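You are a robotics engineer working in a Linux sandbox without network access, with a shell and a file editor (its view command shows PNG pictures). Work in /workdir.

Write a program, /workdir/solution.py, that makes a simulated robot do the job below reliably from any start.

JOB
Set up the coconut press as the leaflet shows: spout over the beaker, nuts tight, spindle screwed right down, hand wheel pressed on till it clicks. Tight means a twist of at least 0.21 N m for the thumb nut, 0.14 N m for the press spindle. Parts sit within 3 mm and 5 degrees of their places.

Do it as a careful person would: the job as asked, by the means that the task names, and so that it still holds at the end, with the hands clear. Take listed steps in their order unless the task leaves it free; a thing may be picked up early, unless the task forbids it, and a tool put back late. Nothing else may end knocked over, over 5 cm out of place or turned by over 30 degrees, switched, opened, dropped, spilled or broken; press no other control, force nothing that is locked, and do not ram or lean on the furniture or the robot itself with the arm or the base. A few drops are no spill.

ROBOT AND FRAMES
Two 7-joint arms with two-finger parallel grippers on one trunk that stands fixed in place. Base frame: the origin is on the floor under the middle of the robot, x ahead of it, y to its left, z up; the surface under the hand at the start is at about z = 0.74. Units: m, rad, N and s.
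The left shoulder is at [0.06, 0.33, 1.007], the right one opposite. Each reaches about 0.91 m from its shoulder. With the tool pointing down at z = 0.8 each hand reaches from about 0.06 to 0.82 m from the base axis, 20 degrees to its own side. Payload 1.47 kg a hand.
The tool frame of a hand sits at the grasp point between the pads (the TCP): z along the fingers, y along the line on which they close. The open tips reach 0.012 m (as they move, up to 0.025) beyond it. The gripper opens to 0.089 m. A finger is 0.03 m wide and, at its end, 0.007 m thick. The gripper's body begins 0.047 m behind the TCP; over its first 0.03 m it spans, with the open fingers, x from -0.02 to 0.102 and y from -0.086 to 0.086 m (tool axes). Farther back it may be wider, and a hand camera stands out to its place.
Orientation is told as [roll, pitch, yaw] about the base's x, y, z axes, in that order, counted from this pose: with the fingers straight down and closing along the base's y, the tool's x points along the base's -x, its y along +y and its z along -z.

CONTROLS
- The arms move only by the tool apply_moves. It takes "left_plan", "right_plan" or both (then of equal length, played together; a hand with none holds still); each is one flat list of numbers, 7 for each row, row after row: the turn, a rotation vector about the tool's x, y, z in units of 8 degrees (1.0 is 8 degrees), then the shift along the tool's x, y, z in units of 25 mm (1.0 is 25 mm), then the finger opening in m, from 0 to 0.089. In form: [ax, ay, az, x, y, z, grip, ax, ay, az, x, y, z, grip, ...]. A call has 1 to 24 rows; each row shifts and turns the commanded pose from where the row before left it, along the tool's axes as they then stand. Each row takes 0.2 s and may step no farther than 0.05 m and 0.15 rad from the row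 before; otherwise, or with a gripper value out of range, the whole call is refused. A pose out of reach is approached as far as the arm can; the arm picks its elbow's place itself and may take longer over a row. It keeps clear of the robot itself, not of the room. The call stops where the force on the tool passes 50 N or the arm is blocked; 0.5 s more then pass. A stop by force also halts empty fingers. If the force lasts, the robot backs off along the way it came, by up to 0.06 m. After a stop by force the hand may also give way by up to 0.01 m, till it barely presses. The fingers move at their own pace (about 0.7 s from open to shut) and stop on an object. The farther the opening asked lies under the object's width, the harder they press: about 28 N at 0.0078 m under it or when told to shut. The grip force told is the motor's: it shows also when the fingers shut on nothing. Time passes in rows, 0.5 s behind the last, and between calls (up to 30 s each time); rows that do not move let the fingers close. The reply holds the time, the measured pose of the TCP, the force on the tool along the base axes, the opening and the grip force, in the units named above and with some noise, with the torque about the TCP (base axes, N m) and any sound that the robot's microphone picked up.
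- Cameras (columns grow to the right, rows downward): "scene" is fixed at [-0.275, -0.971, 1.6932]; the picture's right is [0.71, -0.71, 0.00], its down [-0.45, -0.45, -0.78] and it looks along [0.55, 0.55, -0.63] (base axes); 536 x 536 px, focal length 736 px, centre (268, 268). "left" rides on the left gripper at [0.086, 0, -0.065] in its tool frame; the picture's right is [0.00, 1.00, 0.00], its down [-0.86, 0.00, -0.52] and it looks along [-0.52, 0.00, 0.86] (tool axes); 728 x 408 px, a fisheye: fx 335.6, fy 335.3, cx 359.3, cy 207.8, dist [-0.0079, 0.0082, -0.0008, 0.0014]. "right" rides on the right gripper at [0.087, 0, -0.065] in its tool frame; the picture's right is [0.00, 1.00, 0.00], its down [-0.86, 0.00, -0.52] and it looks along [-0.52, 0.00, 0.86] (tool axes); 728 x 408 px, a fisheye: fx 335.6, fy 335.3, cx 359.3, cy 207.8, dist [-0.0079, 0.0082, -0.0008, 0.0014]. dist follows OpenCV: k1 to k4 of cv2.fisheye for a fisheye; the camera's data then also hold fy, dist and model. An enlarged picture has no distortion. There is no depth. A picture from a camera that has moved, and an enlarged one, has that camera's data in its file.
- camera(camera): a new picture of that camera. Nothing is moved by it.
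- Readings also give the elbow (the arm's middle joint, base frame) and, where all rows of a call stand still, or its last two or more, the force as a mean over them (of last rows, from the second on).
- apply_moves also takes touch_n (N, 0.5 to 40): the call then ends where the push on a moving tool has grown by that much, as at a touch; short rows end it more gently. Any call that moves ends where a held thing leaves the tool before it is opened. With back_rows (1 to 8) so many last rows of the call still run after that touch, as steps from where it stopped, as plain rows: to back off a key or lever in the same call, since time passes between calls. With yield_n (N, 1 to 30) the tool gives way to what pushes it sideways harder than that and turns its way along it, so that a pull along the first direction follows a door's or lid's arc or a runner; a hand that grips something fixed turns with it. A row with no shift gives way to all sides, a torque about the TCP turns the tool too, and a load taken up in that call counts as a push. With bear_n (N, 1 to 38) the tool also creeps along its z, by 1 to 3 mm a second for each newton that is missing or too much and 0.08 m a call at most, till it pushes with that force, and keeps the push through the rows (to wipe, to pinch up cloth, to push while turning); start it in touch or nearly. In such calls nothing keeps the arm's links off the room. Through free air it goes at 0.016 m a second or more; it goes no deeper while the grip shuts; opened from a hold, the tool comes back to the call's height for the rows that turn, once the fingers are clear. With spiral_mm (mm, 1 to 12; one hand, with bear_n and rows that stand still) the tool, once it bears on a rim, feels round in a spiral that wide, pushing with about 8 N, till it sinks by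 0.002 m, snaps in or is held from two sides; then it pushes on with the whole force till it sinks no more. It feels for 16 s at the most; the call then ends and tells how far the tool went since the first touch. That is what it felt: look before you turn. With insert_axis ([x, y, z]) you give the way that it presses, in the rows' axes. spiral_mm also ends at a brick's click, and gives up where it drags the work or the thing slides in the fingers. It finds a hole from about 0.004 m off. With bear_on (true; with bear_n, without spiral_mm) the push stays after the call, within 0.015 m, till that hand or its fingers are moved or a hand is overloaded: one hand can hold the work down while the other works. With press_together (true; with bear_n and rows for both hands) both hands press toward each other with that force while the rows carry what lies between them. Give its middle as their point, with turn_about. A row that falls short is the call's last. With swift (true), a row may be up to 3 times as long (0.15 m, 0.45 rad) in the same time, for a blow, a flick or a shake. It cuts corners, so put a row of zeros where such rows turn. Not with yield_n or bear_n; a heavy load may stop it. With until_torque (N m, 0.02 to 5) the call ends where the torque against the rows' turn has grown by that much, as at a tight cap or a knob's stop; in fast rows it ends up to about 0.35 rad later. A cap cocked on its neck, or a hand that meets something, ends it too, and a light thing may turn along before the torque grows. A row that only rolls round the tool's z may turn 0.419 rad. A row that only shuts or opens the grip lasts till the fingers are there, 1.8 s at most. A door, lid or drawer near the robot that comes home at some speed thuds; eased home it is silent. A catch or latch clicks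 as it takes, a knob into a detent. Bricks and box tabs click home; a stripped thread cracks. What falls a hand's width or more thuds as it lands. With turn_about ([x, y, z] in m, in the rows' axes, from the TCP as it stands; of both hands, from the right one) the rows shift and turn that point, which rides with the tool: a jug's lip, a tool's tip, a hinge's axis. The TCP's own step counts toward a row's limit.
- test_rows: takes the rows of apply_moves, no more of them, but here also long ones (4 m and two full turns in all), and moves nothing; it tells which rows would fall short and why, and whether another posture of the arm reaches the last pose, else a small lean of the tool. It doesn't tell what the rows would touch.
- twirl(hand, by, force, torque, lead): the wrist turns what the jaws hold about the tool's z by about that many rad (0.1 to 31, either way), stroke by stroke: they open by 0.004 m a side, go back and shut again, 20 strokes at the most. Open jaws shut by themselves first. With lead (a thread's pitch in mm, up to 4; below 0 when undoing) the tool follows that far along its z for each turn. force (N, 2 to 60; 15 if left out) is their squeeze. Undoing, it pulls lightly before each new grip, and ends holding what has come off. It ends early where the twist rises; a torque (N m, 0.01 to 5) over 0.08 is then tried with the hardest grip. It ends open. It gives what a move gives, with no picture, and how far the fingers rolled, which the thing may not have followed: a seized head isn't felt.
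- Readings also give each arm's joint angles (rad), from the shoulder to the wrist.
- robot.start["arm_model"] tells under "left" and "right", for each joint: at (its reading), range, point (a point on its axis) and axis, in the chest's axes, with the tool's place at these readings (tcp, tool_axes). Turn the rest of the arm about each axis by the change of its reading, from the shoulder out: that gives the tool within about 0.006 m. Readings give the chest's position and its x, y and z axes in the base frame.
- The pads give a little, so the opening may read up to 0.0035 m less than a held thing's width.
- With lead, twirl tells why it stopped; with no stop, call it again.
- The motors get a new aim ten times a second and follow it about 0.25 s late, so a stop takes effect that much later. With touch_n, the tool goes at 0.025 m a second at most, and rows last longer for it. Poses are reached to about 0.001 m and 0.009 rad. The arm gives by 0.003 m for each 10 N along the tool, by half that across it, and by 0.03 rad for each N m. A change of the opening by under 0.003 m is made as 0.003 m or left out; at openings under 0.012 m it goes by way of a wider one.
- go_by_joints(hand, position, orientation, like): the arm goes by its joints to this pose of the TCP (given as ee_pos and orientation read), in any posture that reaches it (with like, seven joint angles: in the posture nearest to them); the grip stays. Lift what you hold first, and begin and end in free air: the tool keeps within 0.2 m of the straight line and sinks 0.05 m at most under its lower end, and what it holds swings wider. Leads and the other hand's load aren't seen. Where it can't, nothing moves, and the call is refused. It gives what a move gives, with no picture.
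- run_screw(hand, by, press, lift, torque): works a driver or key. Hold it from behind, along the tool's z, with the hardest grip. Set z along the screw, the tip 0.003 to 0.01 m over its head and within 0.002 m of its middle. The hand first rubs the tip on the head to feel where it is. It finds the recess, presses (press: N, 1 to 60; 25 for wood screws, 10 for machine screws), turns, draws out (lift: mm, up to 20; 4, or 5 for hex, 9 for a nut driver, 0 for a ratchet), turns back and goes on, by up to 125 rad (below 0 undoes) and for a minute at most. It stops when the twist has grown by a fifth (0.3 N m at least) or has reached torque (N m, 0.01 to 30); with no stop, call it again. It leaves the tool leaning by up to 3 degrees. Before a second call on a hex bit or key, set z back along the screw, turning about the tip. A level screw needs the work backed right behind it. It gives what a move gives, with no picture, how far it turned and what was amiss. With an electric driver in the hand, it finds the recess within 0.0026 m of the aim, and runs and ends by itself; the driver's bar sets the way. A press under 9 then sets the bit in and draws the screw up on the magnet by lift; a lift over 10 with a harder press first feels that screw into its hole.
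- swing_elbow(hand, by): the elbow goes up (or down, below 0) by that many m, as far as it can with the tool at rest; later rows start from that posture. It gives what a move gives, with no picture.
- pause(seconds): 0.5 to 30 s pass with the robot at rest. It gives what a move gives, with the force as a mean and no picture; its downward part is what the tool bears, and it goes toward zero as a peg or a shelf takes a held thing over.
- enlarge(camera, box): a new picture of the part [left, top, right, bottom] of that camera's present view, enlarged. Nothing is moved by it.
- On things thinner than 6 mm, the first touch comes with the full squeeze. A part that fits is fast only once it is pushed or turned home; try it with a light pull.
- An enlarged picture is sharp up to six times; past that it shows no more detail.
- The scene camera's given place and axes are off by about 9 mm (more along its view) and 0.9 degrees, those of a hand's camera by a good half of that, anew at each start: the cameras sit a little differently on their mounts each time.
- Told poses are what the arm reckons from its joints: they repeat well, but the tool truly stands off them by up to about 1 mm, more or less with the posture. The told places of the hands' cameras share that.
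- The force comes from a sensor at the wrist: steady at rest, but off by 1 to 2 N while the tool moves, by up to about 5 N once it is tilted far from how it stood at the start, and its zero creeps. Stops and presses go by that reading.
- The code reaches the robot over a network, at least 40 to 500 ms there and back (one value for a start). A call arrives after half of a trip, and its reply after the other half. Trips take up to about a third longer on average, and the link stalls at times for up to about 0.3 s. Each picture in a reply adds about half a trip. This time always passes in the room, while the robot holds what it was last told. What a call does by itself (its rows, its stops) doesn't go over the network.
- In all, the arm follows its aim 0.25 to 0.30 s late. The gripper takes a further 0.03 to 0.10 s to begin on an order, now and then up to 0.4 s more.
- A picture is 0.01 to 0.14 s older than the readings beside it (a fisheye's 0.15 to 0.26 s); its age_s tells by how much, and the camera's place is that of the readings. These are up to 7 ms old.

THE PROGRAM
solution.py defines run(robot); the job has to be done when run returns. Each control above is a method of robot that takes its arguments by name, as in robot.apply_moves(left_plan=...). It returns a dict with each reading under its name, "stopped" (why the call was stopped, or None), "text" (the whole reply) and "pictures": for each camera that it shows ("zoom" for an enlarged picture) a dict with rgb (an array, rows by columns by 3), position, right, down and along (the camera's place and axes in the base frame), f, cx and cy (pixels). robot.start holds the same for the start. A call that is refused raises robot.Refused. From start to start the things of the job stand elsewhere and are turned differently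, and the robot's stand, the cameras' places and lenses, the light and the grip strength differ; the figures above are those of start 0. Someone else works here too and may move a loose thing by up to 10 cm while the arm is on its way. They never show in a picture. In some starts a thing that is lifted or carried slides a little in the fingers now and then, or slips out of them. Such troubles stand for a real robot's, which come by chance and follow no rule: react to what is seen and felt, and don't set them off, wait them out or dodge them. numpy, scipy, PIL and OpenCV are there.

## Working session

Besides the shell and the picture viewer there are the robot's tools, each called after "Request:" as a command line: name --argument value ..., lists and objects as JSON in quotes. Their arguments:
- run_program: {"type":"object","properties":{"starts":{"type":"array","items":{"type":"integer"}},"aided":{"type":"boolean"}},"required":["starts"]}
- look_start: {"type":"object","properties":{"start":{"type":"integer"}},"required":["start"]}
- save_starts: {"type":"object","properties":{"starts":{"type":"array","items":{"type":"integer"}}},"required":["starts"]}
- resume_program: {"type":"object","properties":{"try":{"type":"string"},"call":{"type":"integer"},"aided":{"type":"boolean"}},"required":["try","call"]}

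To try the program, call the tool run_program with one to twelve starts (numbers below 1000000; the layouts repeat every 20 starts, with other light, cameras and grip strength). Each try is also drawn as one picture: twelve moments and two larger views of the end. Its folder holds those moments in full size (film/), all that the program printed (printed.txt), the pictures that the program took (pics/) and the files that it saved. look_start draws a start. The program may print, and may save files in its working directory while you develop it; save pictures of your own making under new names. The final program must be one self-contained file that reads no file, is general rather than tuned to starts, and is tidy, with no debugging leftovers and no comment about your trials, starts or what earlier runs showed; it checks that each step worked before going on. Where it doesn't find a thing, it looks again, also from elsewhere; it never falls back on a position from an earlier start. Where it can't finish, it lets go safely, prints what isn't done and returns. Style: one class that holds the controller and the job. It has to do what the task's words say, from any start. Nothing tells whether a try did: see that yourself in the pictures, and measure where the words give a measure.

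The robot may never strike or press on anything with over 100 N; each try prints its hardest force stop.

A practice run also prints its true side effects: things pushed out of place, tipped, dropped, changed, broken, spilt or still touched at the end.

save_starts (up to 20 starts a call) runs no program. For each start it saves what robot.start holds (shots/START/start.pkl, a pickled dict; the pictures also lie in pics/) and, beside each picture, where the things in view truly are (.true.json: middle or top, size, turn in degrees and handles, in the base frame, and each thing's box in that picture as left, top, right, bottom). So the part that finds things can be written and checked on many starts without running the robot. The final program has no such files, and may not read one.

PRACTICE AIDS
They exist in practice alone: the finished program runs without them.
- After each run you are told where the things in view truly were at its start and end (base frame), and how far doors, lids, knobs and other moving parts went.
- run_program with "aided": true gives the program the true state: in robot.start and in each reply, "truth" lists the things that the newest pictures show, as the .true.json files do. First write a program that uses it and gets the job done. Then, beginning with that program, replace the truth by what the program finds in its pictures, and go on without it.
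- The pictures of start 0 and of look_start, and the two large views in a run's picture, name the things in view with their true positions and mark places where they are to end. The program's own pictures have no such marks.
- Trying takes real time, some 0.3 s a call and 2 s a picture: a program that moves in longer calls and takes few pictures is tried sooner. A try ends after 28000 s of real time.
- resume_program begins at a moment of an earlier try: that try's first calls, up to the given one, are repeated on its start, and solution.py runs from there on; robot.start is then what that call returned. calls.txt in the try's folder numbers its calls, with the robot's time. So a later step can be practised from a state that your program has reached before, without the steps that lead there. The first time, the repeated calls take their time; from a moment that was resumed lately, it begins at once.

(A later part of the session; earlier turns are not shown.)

Request:
run_program --starts '[0,1,2,3,5,9,11,16,17]' --aided true

```text
start 0: the program ran to its end; ended at 1193 s after 548 calls; force stops 0; side effects: none; picture: runs/028_start0/film.png
truly, at the start (base frame, m): coconut press base middle [0.378, -0.11, 0.838], turned -42.0 degrees; milk beaker middle [0.292, 0.132, 0.76], turned -101.0 degrees; spout pan middle [0.455, 0.108, 0.753], turned -96.0 degrees; press basket middle [0.547, 0.294, 0.771], turned 39.0 degrees; grated coconut cake middle [0.375, 0.289, 0.768], turned -73.0 degrees; pressing plate middle [0.295, -0.317, 0.759], turned 149.0 degrees; cross bar middle [0.575, -0.464, 0.75], turned 68.0 degrees; thumb nut middle [0.313, -0.442, 0.748], turned 169.0 degrees; thumb nut middle [0.407, -0.4, 0.748], turned 8.0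 degrees; press spindle middle [0.421, -0.33, 0.756], turned -33.0 degrees; hand wheel middle [0.457, -0.57, 0.756], turned 25.0 degrees; leaflet middle [0.727, -0.06, 0.873], turned -86.0 degrees; spindle holder middle [0.431, -0.303, 0.755], turned -100.0 degrees
truly, at the end (base frame, m): coconut press base middle [0.379, -0.11, 0.838], turned -42.0 degrees; milk beaker middle [0.336, -0.157, 0.775], turned 172.0 degrees; spout pan middle [0.39, -0.099, 0.819], turned -42.0 degrees; press basket middle [0.401, -0.088, 0.841], turned 56.0 degrees; grated coconut cake middle [0.401, -0.089, 0.834], turned -148.0 degrees; pressing plate middle [0.402, -0.089, 0.877], turned -119.0 degrees; cross bar middle [0.4, -0.088, 0.912], turned -42.0 degrees; thumb nut middle [0.46, -0.142, 0.926], turned -158.0 degrees; thumb nut middle [0.339, -0.032, 0.926], turned 118.0 degrees; press spindle middle [0.4, -0.088, 0.933], turned -70.0 degrees; hand wheel middle [0.4, -0.088, 0.973], turned 88.0 degrees; spindle holder middle [0.431, -0.303, 0.755], turned -100.0 degrees; coconut dish middle [0.376, 0.289, 0.745], turned -73.0 degrees
The press is set up.

start 1: the program ran to its end; ended at 307 s after 160 calls; force stops 0; side effects: none; picture: runs/028_start1/film.png
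truly, at the start (base frame, m): coconut press base middle [0.497, 0.034, 0.838], turned -84.0 degrees; milk beaker middle [0.295, 0.129, 0.76], turned 32.0 degrees; spout pan middle [0.477, 0.237, 0.753], turned -70.0 degrees; press basket middle [0.525, 0.417, 0.771], turned -145.0 degrees; grated coconut cake middle [0.326, 0.392, 0.768], turned -93.0 degrees; pressing plate middle [0.302, -0.145, 0.759], turned 150.0 degrees; cross bar middle [0.548, -0.291, 0.75], turned 60.0 degrees; thumb nut middle [0.332, -0.252, 0.748], turned -173.0 degrees; thumb nut middle [0.307, -0.437, 0.748], turned 38.0 degrees; press spindle middle [0.33, -0.021, 0.752], turned -116.0 degrees; hand wheel middle [0.394, -0.33, 0.756], turned -144.0 degrees; spindle holder middle [0.425, -0.21, 0.755], turned -90.0 degrees; leaflet middle [0.736, -0.035, 0.873], turned -91.0 degrees
truly, at the end (base frame, m): coconut press base middle [0.497, 0.034, 0.838], turned -84.0 degrees; milk beaker middle [0.274, 0.207, 0.765], turned 14.0 degrees; spout pan middle [0.477, 0.237, 0.753], turned -70.0 degrees; press basket middle [0.525, 0.417, 0.771], turned -145.0 degrees; grated coconut cake middle [0.326, 0.392, 0.768], turned -93.0 degrees; pressing plate middle [0.302, -0.145, 0.759], turned 150.0 degrees; cross bar middle [0.548, -0.291, 0.75], turned 60.0 degrees; thumb nut middle [0.332, -0.252, 0.748], turned -173.0 degrees; thumb nut middle [0.307, -0.437, 0.748], turned 38.0 degrees; press spindle middle [0.33, -0.021, 0.752], turned -116.0 degrees; hand wheel middle [0.394, -0.33, 0.756], turned -144.0 degrees; coconut dish middle [0.326, 0.392, 0.745], turned -93.0 degrees
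Trying again: stopped in row 7 (right hand): the held thing left the tool; the commanded pose is now the measured one.
Stopped: the beaker was not found. Not done: beaker, pan, basket, cake, plate, bar, first nut, second nut, spindle, wheel.

start 2: the program ran to its end; ended at 480 s after 256 calls; force stops 0; side effects: none; picture: runs/028_start2/film.png
truly, at the start (base frame, m): coconut press base middle [0.401, 0.006, 0.838], turned 104.0 degrees; milk beaker middle [0.331, 0.232, 0.76], turned -166.0 degrees; spout pan middle [0.505, 0.271, 0.753], turned -18.0 degrees; press basket middle [0.485, 0.445, 0.771], turned -172.0 degrees; grated coconut cake middle [0.339, 0.358, 0.768], turned -83.0 degrees; pressing plate middle [0.34, -0.312, 0.759], turned -170.0 degrees; cross bar middle [0.567, -0.134, 0.75], turned 93.0 degrees; thumb nut middle [0.248, -0.192, 0.748], turned -66.0 degrees; thumb nut middle [0.303, -0.446, 0.748], turned 24.0 degrees; press spindle middle [0.482, -0.205, 0.752], turned -76.0 degrees; hand wheel middle [0.454, -0.4, 0.756], turned -32.0 degrees; spindle holder middle [0.425, -0.21, 0.755], turned -90.0 degrees; coconut dish middle [0.339, 0.358, 0.745], turned -83.0 degrees; leaflet middle [0.728, 0.021, 0.873], turned -83.0 degrees
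truly, at the end (base frame, m): coconut press base middle [0.401, 0.006, 0.838], turned 104.0 degrees; milk beaker middle [0.463, 0.02, 0.775], turned 147.0 degrees; spout pan middle [0.385, 0.002, 0.819], turned 104.0 degrees; press basket middle [0.372, -0.001, 0.841], turned 171.0 degrees; grated coconut cake middle [0.372, -0.003, 0.834], turned -125.0 degrees; pressing plate middle [0.34, -0.312, 0.759], turned -170.0 degrees; cross bar middle [0.567, -0.134, 0.75], turned 93.0 degrees; thumb nut middle [0.248, -0.192, 0.748], turned -66.0 degrees; thumb nut middle [0.303, -0.446, 0.748], turned 24.0 degrees; press spindle middle [0.482, -0.205, 0.752], turned -76.0 degrees; hand wheel middle [0.454, -0.4, 0.756], turned -32.0 degrees; coconut dish middle [0.339, 0.358, 0.745], turned -83.0 degrees
Trying again: the fingers met something on their way to the cake.
Stopped: the cake was not found. Not done: cake, plate, bar, first nut, second nut, spindle, wheel.

start 3: the program ran to its end; ended at 1128 s after 523 calls; force stops 0; side effects: none; picture: runs/028_start3/film.png
truly, at the start (base frame, m): coconut press base middle [0.598, -0.03, 0.838], turned -180.0 degrees; milk beaker middle [0.378, 0.148, 0.76], turned 92.0 degrees; spout pan middle [0.568, 0.196, 0.753], turned 98.0 degrees; press basket middle [0.672, 0.443, 0.771], turned 109.0 degrees; grated coconut cake middle [0.525, 0.357, 0.768], turned -80.0 degrees; pressing plate middle [0.417, 0.015, 0.759], turned -124.0 degrees; cross bar middle [0.75, -0.375, 0.75], turned -147.0 degrees; thumb nut middle [0.463, -0.363, 0.748], turned 110.0 degrees; thumb nut middle [0.524, -0.458, 0.748], turned -48.0 degrees; press spindle middle [0.572, -0.182, 0.752], turned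 16.0 degrees; hand wheel middle [0.368, -0.182, 0.756], turned -41.0 degrees; spindle holder middle [0.525, -0.26, 0.755], turned -90.0 degrees; coconut dish middle [0.525, 0.357, 0.745], turned -80.0 degrees
truly, at the end (base frame, m): coconut press base middle [0.598, -0.03, 0.838], turned -180.0 degrees; milk beaker middle [0.598, 0.032, 0.775], turned 32.0 degrees; spout pan middle [0.598, -0.047, 0.819], turned -179.0 degrees; press basket middle [0.599, -0.061, 0.841], turned 110.0 degrees; grated coconut cake middle [0.6, -0.063, 0.834], turned -120.0 degrees; pressing plate middle [0.598, -0.061, 0.877], turned -121.0 degrees; cross bar middle [0.598, -0.062, 0.912], turned -180.0 degrees; thumb nut middle [0.516, -0.062, 0.926], turned 127.0 degrees; thumb nut middle [0.68, -0.061, 0.926], turned -136.0 degrees; press spindle middle [0.598, -0.062, 0.933], turned 77.0 degrees; hand wheel middle [0.598, -0.062, 0.973], turned -41.0 degrees; coconut dish middle [0.525, 0.357, 0.745], turned -80.0 degrees; spindle holder middle [0.525, -0.26, 0.755], turned -90.0 degrees
The press is set up.

start 5: the program ran to its end; ended at 1085 s after 565 calls; force stops 0; side effects: none; picture: runs/028_start5/film.png
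truly, at the start (base frame, m): coconut press base middle [0.55, 0.128, 0.838], turned 56.0 degrees; milk beaker middle [0.364, 0.026, 0.76], turned -134.0 degrees; spout pan middle [0.649, 0.346, 0.753], turned -88.0 degrees; press basket middle [0.677, 0.534, 0.771], turned 118.0 degrees; grated coconut cake middle [0.41, 0.448, 0.768], turned -63.0 degrees; pressing plate middle [0.392, -0.083, 0.759], turned -169.0 degrees; cross bar middle [0.729, -0.223, 0.75], turned -169.0 degrees; thumb nut middle [0.357, -0.186, 0.748], turned 175.0 degrees; thumb nut middle [0.435, -0.336, 0.748], turned -158.0 degrees; press spindle middle [0.595, -0.095, 0.752], turned 100.0 degrees; hand wheel middle [0.555, -0.309, 0.756], turned 38.0 degrees; spindle holder middle [0.525, -0.11, 0.755], turned -90.0 degrees; coconut dish middle [0.41, 0.448, 0.745], turned -63.0 degrees; leaflet middle [0.84, 0.219, 0.873], turned -90.0 degrees
truly, at the end (base frame, m): coconut press base middle [0.551, 0.128, 0.838], turned 56.0 degrees; milk beaker middle [0.603, 0.093, 0.775], turned -124.0 degrees; spout pan middle [0.536, 0.137, 0.819], turned 57.0 degrees; press basket middle [0.524, 0.145, 0.841], turned -168.0 degrees; pressing plate middle [0.524, 0.145, 0.877], turned -113.0 degrees; cross bar middle [0.525, 0.145, 0.912], turned -124.0 degrees; thumb nut middle [0.479, 0.077, 0.926], turned -173.0 degrees; thumb nut middle [0.57, 0.214, 0.926], turned 44.0 degrees; press spindle middle [0.525, 0.145, 0.933], turned -75.0 degrees; hand wheel middle [0.525, 0.145, 0.973], turned -161.0 degrees; coconut dish middle [0.41, 0.448, 0.745], turned -63.0 degrees
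The press is set up.

start 9: the program ran to its end; ended at 1095 s after 543 calls; force stops 0; side effects: none; picture: runs/028_start9/film.png
truly, at the start (base frame, m): coconut press base middle [0.406, 0.087, 0.838], turned 87.0 degrees; milk beaker middle [0.366, 0.258, 0.76], turned -14.0 degrees; spout pan middle [0.584, 0.323, 0.753], turned -98.0 degrees; press basket middle [0.757, 0.391, 0.771], turned 138.0 degrees; grated coconut cake middle [0.435, 0.491, 0.768], turned -63.0 degrees; pressing plate middle [0.597, 0.084, 0.759], turned 141.0 degrees; cross bar middle [0.582, -0.282, 0.75], turned -81.0 degrees; thumb nut middle [0.465, -0.176, 0.748], turned -109.0 degrees; thumb nut middle [0.369, -0.253, 0.748], turned 151.0 degrees; press spindle middle [0.386, -0.095, 0.752], turned 107.0 degrees; hand wheel middle [0.474, -0.312, 0.756], turned -149.0 degrees; spindle holder middle [0.525, -0.11, 0.755], turned -90.0 degrees; coconut dish middle [0.435, 0.491, 0.745], turned -63.0 degrees
truly, at the end (base frame, m): coconut press base middle [0.406, 0.087, 0.838], turned 87.0 degrees; milk beaker middle [0.469, 0.084, 0.775], turned -61.0 degrees; spout pan middle [0.389, 0.087, 0.819], turned 87.0 degrees; press basket middle [0.375, 0.088, 0.841], turned 60.0 degrees; pressing plate middle [0.375, 0.089, 0.877], turned 122.0 degrees; cross bar middle [0.374, 0.09, 0.912], turned 87.0 degrees; thumb nut middle [0.379, 0.171, 0.926], turned -82.0 degrees; thumb nut middle [0.37, 0.007, 0.926], turned 169.0 degrees; press spindle middle [0.374, 0.09, 0.933], turned -47.0 degrees; hand wheel middle [0.374, 0.09, 0.973], turned -92.0 degrees; coconut dish middle [0.435, 0.49, 0.745], turned -63.0 degrees
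The press is set up.

start 11: the program ran to its end; ended at 1108 s after 556 calls; force stops 0; side effects: none; picture: runs/028_start11/film.png
truly, at the start (base frame, m): coconut press base middle [0.546, -0.001, 0.838], turned -95.0 degrees; milk beaker middle [0.393, 0.074, 0.76], turned -172.0 degrees; spout pan middle [0.616, 0.211, 0.753], turned -59.0 degrees; press basket middle [0.639, 0.361, 0.771], turned -86.0 degrees; grated coconut cake middle [0.406, 0.387, 0.768], turned -110.0 degrees; pressing plate middle [0.656, -0.248, 0.759], turned -109.0 degrees; cross bar middle [0.577, -0.146, 0.75], turned 177.0 degrees; thumb nut middle [0.386, -0.2, 0.748], turned -4.0 degrees; thumb nut middle [0.377, -0.354, 0.748], turned 174.0 degrees; press spindle middle [0.432, -0.301, 0.752], turned 109.0 degrees; hand wheel middle [0.53, -0.332, 0.756], turned 133.0 degrees; spindle holder middle [0.525, -0.21, 0.755], turned -90.0 degrees; coconut dish middle [0.406, 0.387, 0.745], turned -110.0 degrees
truly, at the end (base frame, m): coconut press base middle [0.546, -0.001, 0.838], turned -95.0 degrees; milk beaker middle [0.484, 0.005, 0.775], turned 138.0 degrees; spout pan middle [0.563, -0.002, 0.819], turned -95.0 degrees; press basket middle [0.579, -0.004, 0.841], turned 135.0 degrees; pressing plate middle [0.58, -0.004, 0.877], turned -86.0 degrees; cross bar middle [0.578, -0.004, 0.912], turned 85.0 degrees; thumb nut middle [0.584, 0.078, 0.926], turned 24.0 degrees; thumb nut middle [0.57, -0.085, 0.926], turned 114.0 degrees; press spindle middle [0.578, -0.004, 0.933], turned 162.0 degrees; hand wheel middle [0.578, -0.004, 0.973], turned 158.0 degrees; coconut dish middle [0.406, 0.387, 0.745], turned -110.0 degrees
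Trying again: stopped in row 3 (left hand): the held thing left the tool; the commanded pose is now the measured one.
The press is set up.

start 16: the program ran to its end; ended at 1638 s after 713 calls; force stops 0; side effects: none; picture: runs/028_start16/film.png
truly, at the start (base frame, m): coconut press base middle [0.599, 0.025, 0.838], turned -27.0 degrees; milk beaker middle [0.411, 0.14, 0.76], turned -97.0 degrees; spout pan middle [0.669, 0.246, 0.753], turned 180.0 degrees; press basket middle [0.713, 0.447, 0.771], turned 3.0 degrees; grated coconut cake middle [0.531, 0.254, 0.768], turned -84.0 degrees; pressing plate middle [0.403, -0.139, 0.759], turned -84.0 degrees; cross bar middle [0.776, -0.303, 0.75], turned -132.0 degrees; thumb nut middle [0.432, -0.319, 0.748], turned 79.0 degrees; thumb nut middle [0.519, -0.439, 0.748], turned 127.0 degrees; press spindle middle [0.619, -0.14, 0.752], turned 153.0 degrees; hand wheel middle [0.505, -0.299, 0.756], turned 38.0 degrees; spindle holder middle [0.575, -0.21, 0.755], turned -90.0 degrees; coconut dish middle [0.531, 0.254, 0.745], turned -84.0 degrees
truly, at the end (base frame, m): coconut press base middle [0.599, 0.025, 0.838], turned -27.0 degrees; milk beaker middle [0.571, -0.031, 0.775], turned -93.0 degrees; spout pan middle [0.607, 0.04, 0.819], turned -27.0 degrees; press basket middle [0.615, 0.053, 0.841], turned -83.0 degrees; grated coconut cake middle [0.615, 0.054, 0.834], turned -141.0 degrees; pressing plate middle [0.615, 0.053, 0.877], turned -18.0 degrees; cross bar middle [0.614, 0.052, 0.912], turned 153.0 degrees; thumb nut middle [0.54, 0.09, 0.926], turned -34.0 degrees; thumb nut middle [0.686, 0.016, 0.926], turned -81.0 degrees; press spindle middle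 [0.614, 0.052, 0.933], turned -66.0 degrees; hand wheel middle [0.614, 0.052, 0.973], turned -163.0 degrees
Looking again: the pan was not found.
Trying again: the fingers met something on their way to the pan.
The press is set up.

start 17: the program ran to its end; ended at 516 s after 256 calls; force stops 0; side effects: none; picture: runs/028_start17/film.png
truly, at the start (base frame, m): coconut press base middle [0.491, -0.024, 0.838], turned -3.0 degrees; milk beaker middle [0.263, 0.104, 0.76], turned 144.0 degrees; spout pan middle [0.502, 0.186, 0.753], turned -95.0 degrees; press basket middle [0.567, 0.38, 0.771], turned -155.0 degrees; grated coconut cake middle [0.298, 0.243, 0.768], turned -93.0 degrees; pressing plate middle [0.257, -0.027, 0.759], turned -79.0 degrees; cross bar middle [0.571, -0.257, 0.75], turned 163.0 degrees; thumb nut middle [0.259, -0.382, 0.748], turned -45.0 degrees; thumb nut middle [0.427, -0.534, 0.748], turned 93.0 degrees; press spindle middle [0.393, -0.264, 0.753], turned 66.0 degrees; hand wheel middle [0.528, -0.433, 0.756], turned 139.0 degrees; spindle holder middle [0.418, -0.303, 0.755], turned -101.0 degrees; coconut dish middle [0.298, 0.243, 0.745], turned -93.0 degrees; leaflet middle [0.751, 0.032, 0.873], turned -86.0 degrees
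truly, at the end (base frame, m): coconut press base middle [0.491, -0.024, 0.838], turned -3.0 degrees; milk beaker middle [0.488, -0.087, 0.775], turned 171.0 degrees; spout pan middle [0.492, -0.007, 0.819], turned -3.0 degrees; press basket middle [0.493, 0.008, 0.841], turned -97.0 degrees; grated coconut cake middle [0.488, 0.006, 0.834], turned -127.0 degrees; pressing plate middle [0.257, -0.027, 0.759], turned -79.0 degrees; cross bar middle [0.571, -0.257, 0.75], turned 163.0 degrees; thumb nut middle [0.259, -0.382, 0.748], turned -45.0 degrees; thumb nut middle [0.427, -0.534, 0.748], turned 93.0 degrees; press spindle middle [0.393, -0.264, 0.753], turned 66.0 degrees; hand wheel middle [0.528, -0.433, 0.756], turned 139.0 degrees; spindle holder middle [0.418, -0.303, 0.755], turned -101.0 degrees; coconut dish middle [0.297, 0.243, 0.745], turned -93.0 degrees
Trying again: the fingers met something on their way to the cake.
Stopped: the cake was not found. Not done: cake, plate, bar, first nut, second nut, spindle, wheel.
```

```bash
cd /workdir && ls && wc -l src/*.py && cat mk.sh st.sh raw.sh && ls tries | tail -20
```

```text
__pycache__
corr.pkl
dev0.py
dev_collect.py
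dev_log.py
dev_t.py
dev_x1.py
dev_x2.py
dimfit.py
dims.py
ed.py
lib.py
m.png
m2.png
mk.sh
mont.py
mount.pkl
mount2.pkl
o0
o1
pics
pv.py
raw.sh
rl.py
runs
short.sh
shots
sift.py
solution.py
src
src_ctx2
st.sh
start0
t.py
t2.py
t3.py
tp.py
tr.py
tv.py
tv1.py
tv2.py
tv3.py
tv4.py
tv5.py
tv6.py
  215 src/a_geom.py
  117 src/b_shapes.py
  462 src/c_vision.py
  136 src/d_arm.py
  124 src/e_motion.py
  152 src/f_seeing.py
   75 src/g_plan.py
  259 src/h_job.py
 1540 total
#!/bin/bash
cd /workdir; cat src/*.py dev_log.py > solution.py; python3 -m py_compile solution.py && awk 'length>100{print FILENAME": "FNR" long"}' src/*.py
#!/bin/bash
# st.sh run pattern  -> step trace from first match on
for d in runs/$1*; do echo "== $d"; grep -v '^  ' $d/log.txt | sed 's/ true \[[^]]*\]//; s/ lean 0.0\/0//; s/ ([0-9.]*s)$//' | sed -n "/${2:-.}/,${3:-\$}p" | cut -c1-170; done
#!/bin/bash
# raw.sh run from to
awk -v a=$2 -v b=$3 '{n=$1; sub("#","",n); if(n+0>=a && n+0<=b) print}' runs/$1/log.txt | grep -v " enlarge " | sed 's/stopped in row \([0-9]*\) ([a-z]* hand): the force on the tool changed by as much as was asked[^}]*/touch \1/; s/ J \[[^]]*\]//; s/ apply / /' | cut -c1-${4:-230}ls: cannot access 'tries': No such file or directory
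```

```bash
cd /workdir && cat src/a_geom.py src/b_shapes.py
```

```text
"""Sets up the coconut press: beaker, pan, basket, cake, plate, bar, nuts, spindle, wheel.

Every part is described by a few tubes and boxes. The same description is used to find the part
in the hand cameras (by its edges), to measure it in the fingers, and to keep the hands off it.
Poses are 4 x 4 matrices in metres; the shapes are written down in millimetres.
"""
import itertools
from types import SimpleNamespace

import cv2
import numpy as np
from scipy import ndimage
from scipy.optimize import least_squares
from scipy.spatial.transform import Rotation

MM = 0.001
DEG = np.pi / 180
TABLE_Z = 0.74


# ---------------------------------------------------------------------------------- poses

def shift(x=0.0, y=0.0, z=0.0):
    pose = np.eye(4)
    pose[:3, 3] = x, y, z
    return pose


def turn(x=0.0, y=0.0, z=0.0):
    pose = np.eye(4)
    pose[:3, :3] = cv2.Rodrigues(np.array([x, y, z], float))[0]
    return pose


def nudge(step):
    """The pose that a step (three shifts, three turns) stands for."""
    return shift(*step[:3]) @ turn(*step[3:])


def inverse(pose):
    return np.linalg.inv(pose)


def apply(pose, points):
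    return np.asarray(points) @ pose[:3, :3].T + pose[:3, 3]


def rotation_vector(pose):
    return Rotation.from_matrix(pose[:3, :3]).as_rotvec()


def heading(pose):
    return np.arctan2(pose[1, 0], pose[0, 0])


def lean(pose):
    """The angle between a pose's z axis and the plumb line."""
    return np.arccos(min(1.0, abs(pose[2, 2])))


def wrap(angle):
    return (angle + np.pi) % (2 * np.pi) - np.pi


def apart(a, b):
    """The level distance between two poses."""
    return np.linalg.norm(a[:2, 3] - b[:2, 3])


def standing(x, y, z=TABLE_Z, yaw=0.0):
    return shift(x, y, z) @ turn(z=yaw)


def pointing_down(x, y, z, yaw):
    """A tool pose with the fingers down and the camera on the side that yaw points to."""
    return standing(x, y, z, yaw) @ turn(x=np.pi)


def raised(pose, by):
    return shift(z=by) @ pose


def at_height(pose, z):
    return raised(pose, z - pose[2, 3])


# --------------------------------------------------------------------------------- solids

def tube(radius, low, high, bore=0.0, bevel=0.0, x=0.0, y=0.0, drawn=True):
    return SimpleNamespace(round=True, frame=shift(x * MM, y * MM, (low + high) / 2 * MM),
                           half=np.array([radius, radius, (high - low) / 2]) * MM,
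                           bore=bore * MM, bevel=bevel * MM, drawn=drawn)


def box(xs, ys, zs, yaw=0.0, drawn=True):
    spans = np.array([xs, ys, zs], float) * MM
    return SimpleNamespace(round=False, frame=turn(z=yaw * DEG) @ shift(*spans.mean(1)),
                           half=np.abs(spans[:, 1] - spans[:, 0]) / 2, drawn=drawn)


def rod(start, end, radius):
    """A tube between two points."""
    length = np.linalg.norm(end - start)
    x, y, z = (end - start) / length
    return placed([tube(radius, 0, length / MM)],
                  standing(*start, np.arctan2(y, x)) @ turn(y=np.arccos(z)))


def placed(shape, pose):
    return [SimpleNamespace(**{**vars(solid), "frame": pose @ solid.frame}) for solid in shape]


def distance_to(shape, points):
    """How far each point is from the nearest solid; below zero inside one."""
    nearest = np.full(len(points), np.inf)
    for solid in shape:
        local = (points - solid.frame[:3, 3]) @ solid.frame[:3, :3]
        if solid.round:
            radius = np.hypot(local[:, 0], local[:, 1])
            across = radius - solid.half[0]
            if solid.bore:
                across = np.maximum(across, solid.bore - radius)
            beyond = np.c_[across, np.abs(local[:, 2]) - solid.half[2]]
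        else:
            beyond = np.abs(local) - solid.half
        outside = np.linalg.norm(np.maximum(beyond, 0), axis=1)
        nearest = np.minimum(nearest, outside + np.minimum(beyond.max(1), 0))
    return nearest


def lowest(shape):
    return min(solid.frame[2, 3] - np.abs(solid.frame[2, :3]) @ solid.half for solid in shape)


def hidden_by(shape, points, eye):
    """Which points have a solid between them and the eye."""
    hidden = np.zeros(len(points), bool)
    for solid in shape:
        start = (points - solid.frame[:3, 3]) @ solid.frame[:3, :3]
        ray = (eye - points) @ solid.frame[:3, :3] + 1e-9

        def through_cylinder(radius):
            a, b = (ray[:, :2] ** 2).sum(1), (ray[:, :2] * start[:, :2]).sum(1)
            root = np.sqrt(np.maximum(b * b - a * ((start[:, :2] ** 2).sum(1) - radius ** 2), 0))
            return (-b - root) / a, (-b + root) / a

        half = solid.half - [0, 0, solid.bevel] if solid.round else solid.half
        ends = np.stack([(-half - start) / ray, (half - start) / ray])
        enter, leave = np.maximum(ends.min(0).max(1), 0), np.minimum(ends.max(0).min(1), 1)
        hollow = 0
        if solid.round:
            near, far = through_cylinder(half[0])
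            enter, leave = np.maximum(enter, near), np.minimum(leave, far)
            near, far = through_cylinder(solid.bore)
            hollow = np.maximum(np.minimum(leave, far) - np.maximum(enter, near), 0)
        hidden |= (leave - enter - hollow) * np.linalg.norm(ray, axis=1) > 0.3 * MM
    return hidden


def outline(shape, eye, spacing):
    """Points and directions along the edges and silhouettes of solids, as seen from the eye."""
    points, tangents = [np.zeros((0, 3))], [np.zeros((0, 3))]

    def line(frame, a, b):
        length = np.linalg.norm(b - a)
        count = int(length / spacing + 0.3)
        if count:
            points.append(apply(frame, a + np.outer((np.arange(count) + 0.5) / count, b - a)))
            tangents.append(np.tile(frame[:3, :3] @ (b - a) / length, (count, 1)))

    def circle(frame, radius, z):
        angle = np.linspace(0, 2 * np.pi, max(12, int(2 * np.pi * radius / spacing)), False)
        cos, sin = np.cos(angle), np.sin(angle)
        points.append(apply(frame, np.c_[radius * cos, radius * sin, np.full_like(cos, z)]))
        tangents.append(np.c_[-sin, cos, 0 * cos] @ frame[:3, :3].T)

    for solid in shape:
        if solid.round:
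            radius, _, top = solid.half
            for side in (-1, 1):
                circle(solid.frame, radius, side * (top - solid.bevel))
                if solid.bevel:
                    circle(solid.frame, radius - solid.bevel, side * top)
                if solid.bore:
                    circle(solid.frame, solid.bore, side * top)
            x, y, _ = apply(inverse(solid.frame), eye)
            if np.hypot(x, y) > radius:
                for side in (-1, 1):
                    angle = np.arctan2(y, x) + side * np.arccos(radius / np.hypot(x, y))
                    end = np.array([radius * np.cos(angle), radius * np.sin(angle),
                                    top - solid.bevel])
                    line(solid.frame, end * [1, 1, -1], end)
        else:
            for axis, a, b in itertools.product(range(3), (-1, 1), (-1, 1)):
                line(solid.frame, np.roll([-1, a, b], axis) * solid.half,
                     np.roll([1, a, b], axis) * solid.half)
    return np.vstack(points), np.vstack(tangents)



def edge_points(shape, spacing=6 * MM):
    return outline(shape, np.zeros(3), spacing)[0]


def clearance(shape, others, enough=0.03):
    """The least distance between two sets of solids, counted up to enough."""
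    def near(some, rest):
        gaps = distance_to(rest, np.reshape([solid.frame[:3, 3] for solid in some], (-1, 3)))
        return [solid for solid, gap in zip(some, gaps)
                if gap < enough + np.linalg.norm(solid.half)]

    others = near(others, shape)
    shape = near(shape, others)
    return min(distance_to(a, edge_points(b)).min(initial=enough)
               for a, b in ((shape, others), (others, shape)))

# ------------------------------------------------------------------------ the press's parts
# The base's frame lies on the table under the press's axis: x runs through the posts and the
# beaker's ring is on -y. Every other part has its frame in the middle of its underside.

POST_X, RING_Y = 82, -94
FOOT = [box((-99, 99), (-126.7, 61), (0, 14))]
RING = [tube(28.7, 14, 19.2, bore=25.4, y=RING_Y)]
PLATFORM = [tube(63.3, 58.5, 66), tube(24, 14, 58.5, drawn=False),
            *[box((57, 63.3), (-7, 7), (66, 73), yaw) for yaw in (45, 135, 225, 315)]]
POSTS = [tube(7.8, 12, 162, bevel=1.7, x=x) for x in (-POST_X, POST_X)]
STUDS = [tube(3.85, 161, 196, bevel=0.8, x=x) for x in (-POST_X, POST_X)]
BUSH = [tube(13.5, 16, 21, bore=7.65)]
SHAPES = {
    "base": PLATFORM + FOOT + RING + POSTS + STUDS,
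    "leaflet": placed([box((0, 3), (-210, 210), (0, 306))], turn(y=30 * DEG)),
    "beaker": [tube(24.9, 0, 40.2, bore=21.9), tube(21.9, 0, 3, drawn=False)],
    "pan": [tube(56, 0, 26, bore=52.7), tube(52.7, 0, 4, drawn=False),
            box((-11.8, -9.3), (-84, -55), (0, 16)), box((9.3, 11.8), (-84, -55), (0, 16)),
            box((-9.3, 9.3), (-84.5, -50), (0, 3.5)),
            *[box(radii, (-4, 4), heights, yaw) for yaw in (45, 135, 225, 315)
              for radii, heights in (((44, 47), (2, 9)), ((47, 52.5), (9, 14)))]],
    "basket": [tube(42.6, 0, 62, bore=39.9)],
    "dish": [box((-60, 60), (-60, 60), (0, 10))],
    "cake": [tube(27.4, 0, 48, bevel=2.6)],
    "plate": [tube(38.8, 1.5, 7), tube(12, 4, 38, bevel=2)],
    "bar": BUSH + [box((-100, 100), (-15.8, 15.8), (0, 16)),
                   *[tube(4.9, 0, 16, x=x) for x in (-POST_X, POST_X)]],
    "nut": [tube(14.4, 4, 16, bore=4.3), tube(9, 0, 4, bore=4.3, drawn=False)],
    "holder": [tube(13.4, 5, 30.2, bore=8.1), box((-28, 28), (-28, 28), (0, 5))],
    "spindle": [tube(13.5, 42, 60, bevel=1.5), tube(4.8, 59, 73, bevel=1),
                tube(5.5, 0, 43, bevel=1), *[tube(7, z, z + 1.2) for z in np.arange(3.9, 41, 4)]],
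    "wheel": [tube(27.7, 17.5, 30), tube(11, 0, 17.5)],
}


def tip_reach(gap):
    """How far the finger tips stand beyond the tool point; their linkage swings on an arc."""
    return np.sqrt(0.055 ** 2 - (gap / 2 - 0.009) ** 2) - 0.030


def fingers(gap):
    """The four solids of the pads and the four of their linkage, in the tool frame."""
    pad, tip = gap / 2 / MM, tip_reach(gap) / MM
    return [box((-width, width), (side * pad, side * (pad + thick)), (tip - end, tip - start))
            for width, thick, start, end in
            ((15, 7, 0, 20), (15, 13, 20, 38), (15, 24, 38, 50), (16, 42, 50, 95))
            for side in (-1, 1)]


GRIPPER = [box((-20, 20), (-45, 45), (-77, -47)), box((-38, 38), (-55, 55), (-150, -77)),
           box((68, 118), (-18, 18), (-105, -55)), box((38, 105), (-9, 9), (-150, -95)),
           tube(50, -300, -150)]


def grasps(height, width, opening, squeeze, release=None, pitches=(0, 12, -12, 20, -20, 30, -30),
           frames=(np.eye(4),), cost=0.0):
    """Ways to hold a part, with the finger tips down to a height on a frame's z axis."""
    return [SimpleNamespace(
        pose=frame @ pointing_down(0, 0, height * MM, 0) @ turn(y=pitch * DEG)
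        @ shift(x=pitch / 3 * MM, z=-tip_reach(width * MM)),
        width=width * MM, opening=opening * MM, squeeze=squeeze * MM,
        release=(release or opening) * MM, cost=cost + abs(pitch - pitches[0]) / 20)
        for pitch in pitches for frame in frames]


def part(parent, seat, free, ways, spins=24, thread=None):
    """Where a part goes in its parent, how far above that it is free, and how it is held."""
    return SimpleNamespace(
        parent=parent, seat=shift(*np.multiply(seat, MM)), free=free * MM, grasps=ways,
        spins=[turn(z=2 * np.pi * index / spins) for index in range(spins)], thread=thread)


def thread(pitch, travel, torque, ways):
    return SimpleNamespace(pitch=pitch * MM, travel=travel * MM, torque=torque, grasps=ways)


def on_wall(radius, yaws):
    return [turn(z=yaw * DEG) @ standing(0, radius * MM, 0, flip)
            for yaw in yaws for flip in (0, np.pi)]


def beside_head(tilt, yaw):
    return shift(z=51 * MM) @ turn(y=-tilt * DEG) @ turn(z=yaw * DEG)


BAR_GRASPS = [*grasps(4.5, 31.8, 48, 0),
              *grasps(3, 31.8, 44, 0, cost=2, frames=[shift(x=-0.025), shift(x=0.025)])]
NUT_GRASPS = grasps(5, 29.6, 50, 0, 40)
HEAD_GRASPS = grasps(44, 26.6, 45, 0, 40)
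SPINDLE_GRASPS = [*grasps(-9.5, 26.6, 42, 0, pitches=(26, 0, -20), frames=[beside_head(81, 180)]),
                  *HEAD_GRASPS[:1],
                  *grasps(7.8, 18, 32, 0, pitches=(0,), cost=3,
                          frames=[beside_head(90, 90), beside_head(90, -90)])]
PARTS = {
    "beaker": part("base", (0, RING_Y, 15), 15, grasps(16, 49.6, 72, 45, 62)),
    "pan": part("base", (0, 0, 66), 18,
                grasps(8, 4.4, 25, 0, 18, frames=on_wall(54.3, (0, 90, -90))), spins=1),
    "basket": part("pan", (0, 0, 4), 30, grasps(37, 5.6, 25, 0, frames=on_wall(41, (0,)))),
    "cake": part("basket", (0, 0, 0), 72, grasps(37, 48, 75, 46.5, 57.5, pitches=(0,))),
    "plate": part("basket", (0, 0, 48), 24, grasps(18, 23.3, 50, 0, 35)),
    "bar": part("base", (0, 0, 162), 44, BAR_GRASPS, spins=2),
    **{name: part("base", (x, 0, 185.3), 20, NUT_GRASPS,
                  thread=thread(1.25, 7.3, 0.21, NUT_GRASPS))
       for name, x in (("first nut", POST_X), ("second nut", -POST_X))},
    "spindle": part("bar", (0, 0, 14.5), 17, SPINDLE_GRASPS,
                    thread=thread(4, 20.2, 0.14, HEAD_GRASPS)),
    "wheel": part("bar", (0, 0, 54.5), 22, grasps(17, 55.1, 75, 0)),
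}


def kind(name):
    return name.split()[-1]


def shape_of(name):
    return SHAPES[kind(name)]
```

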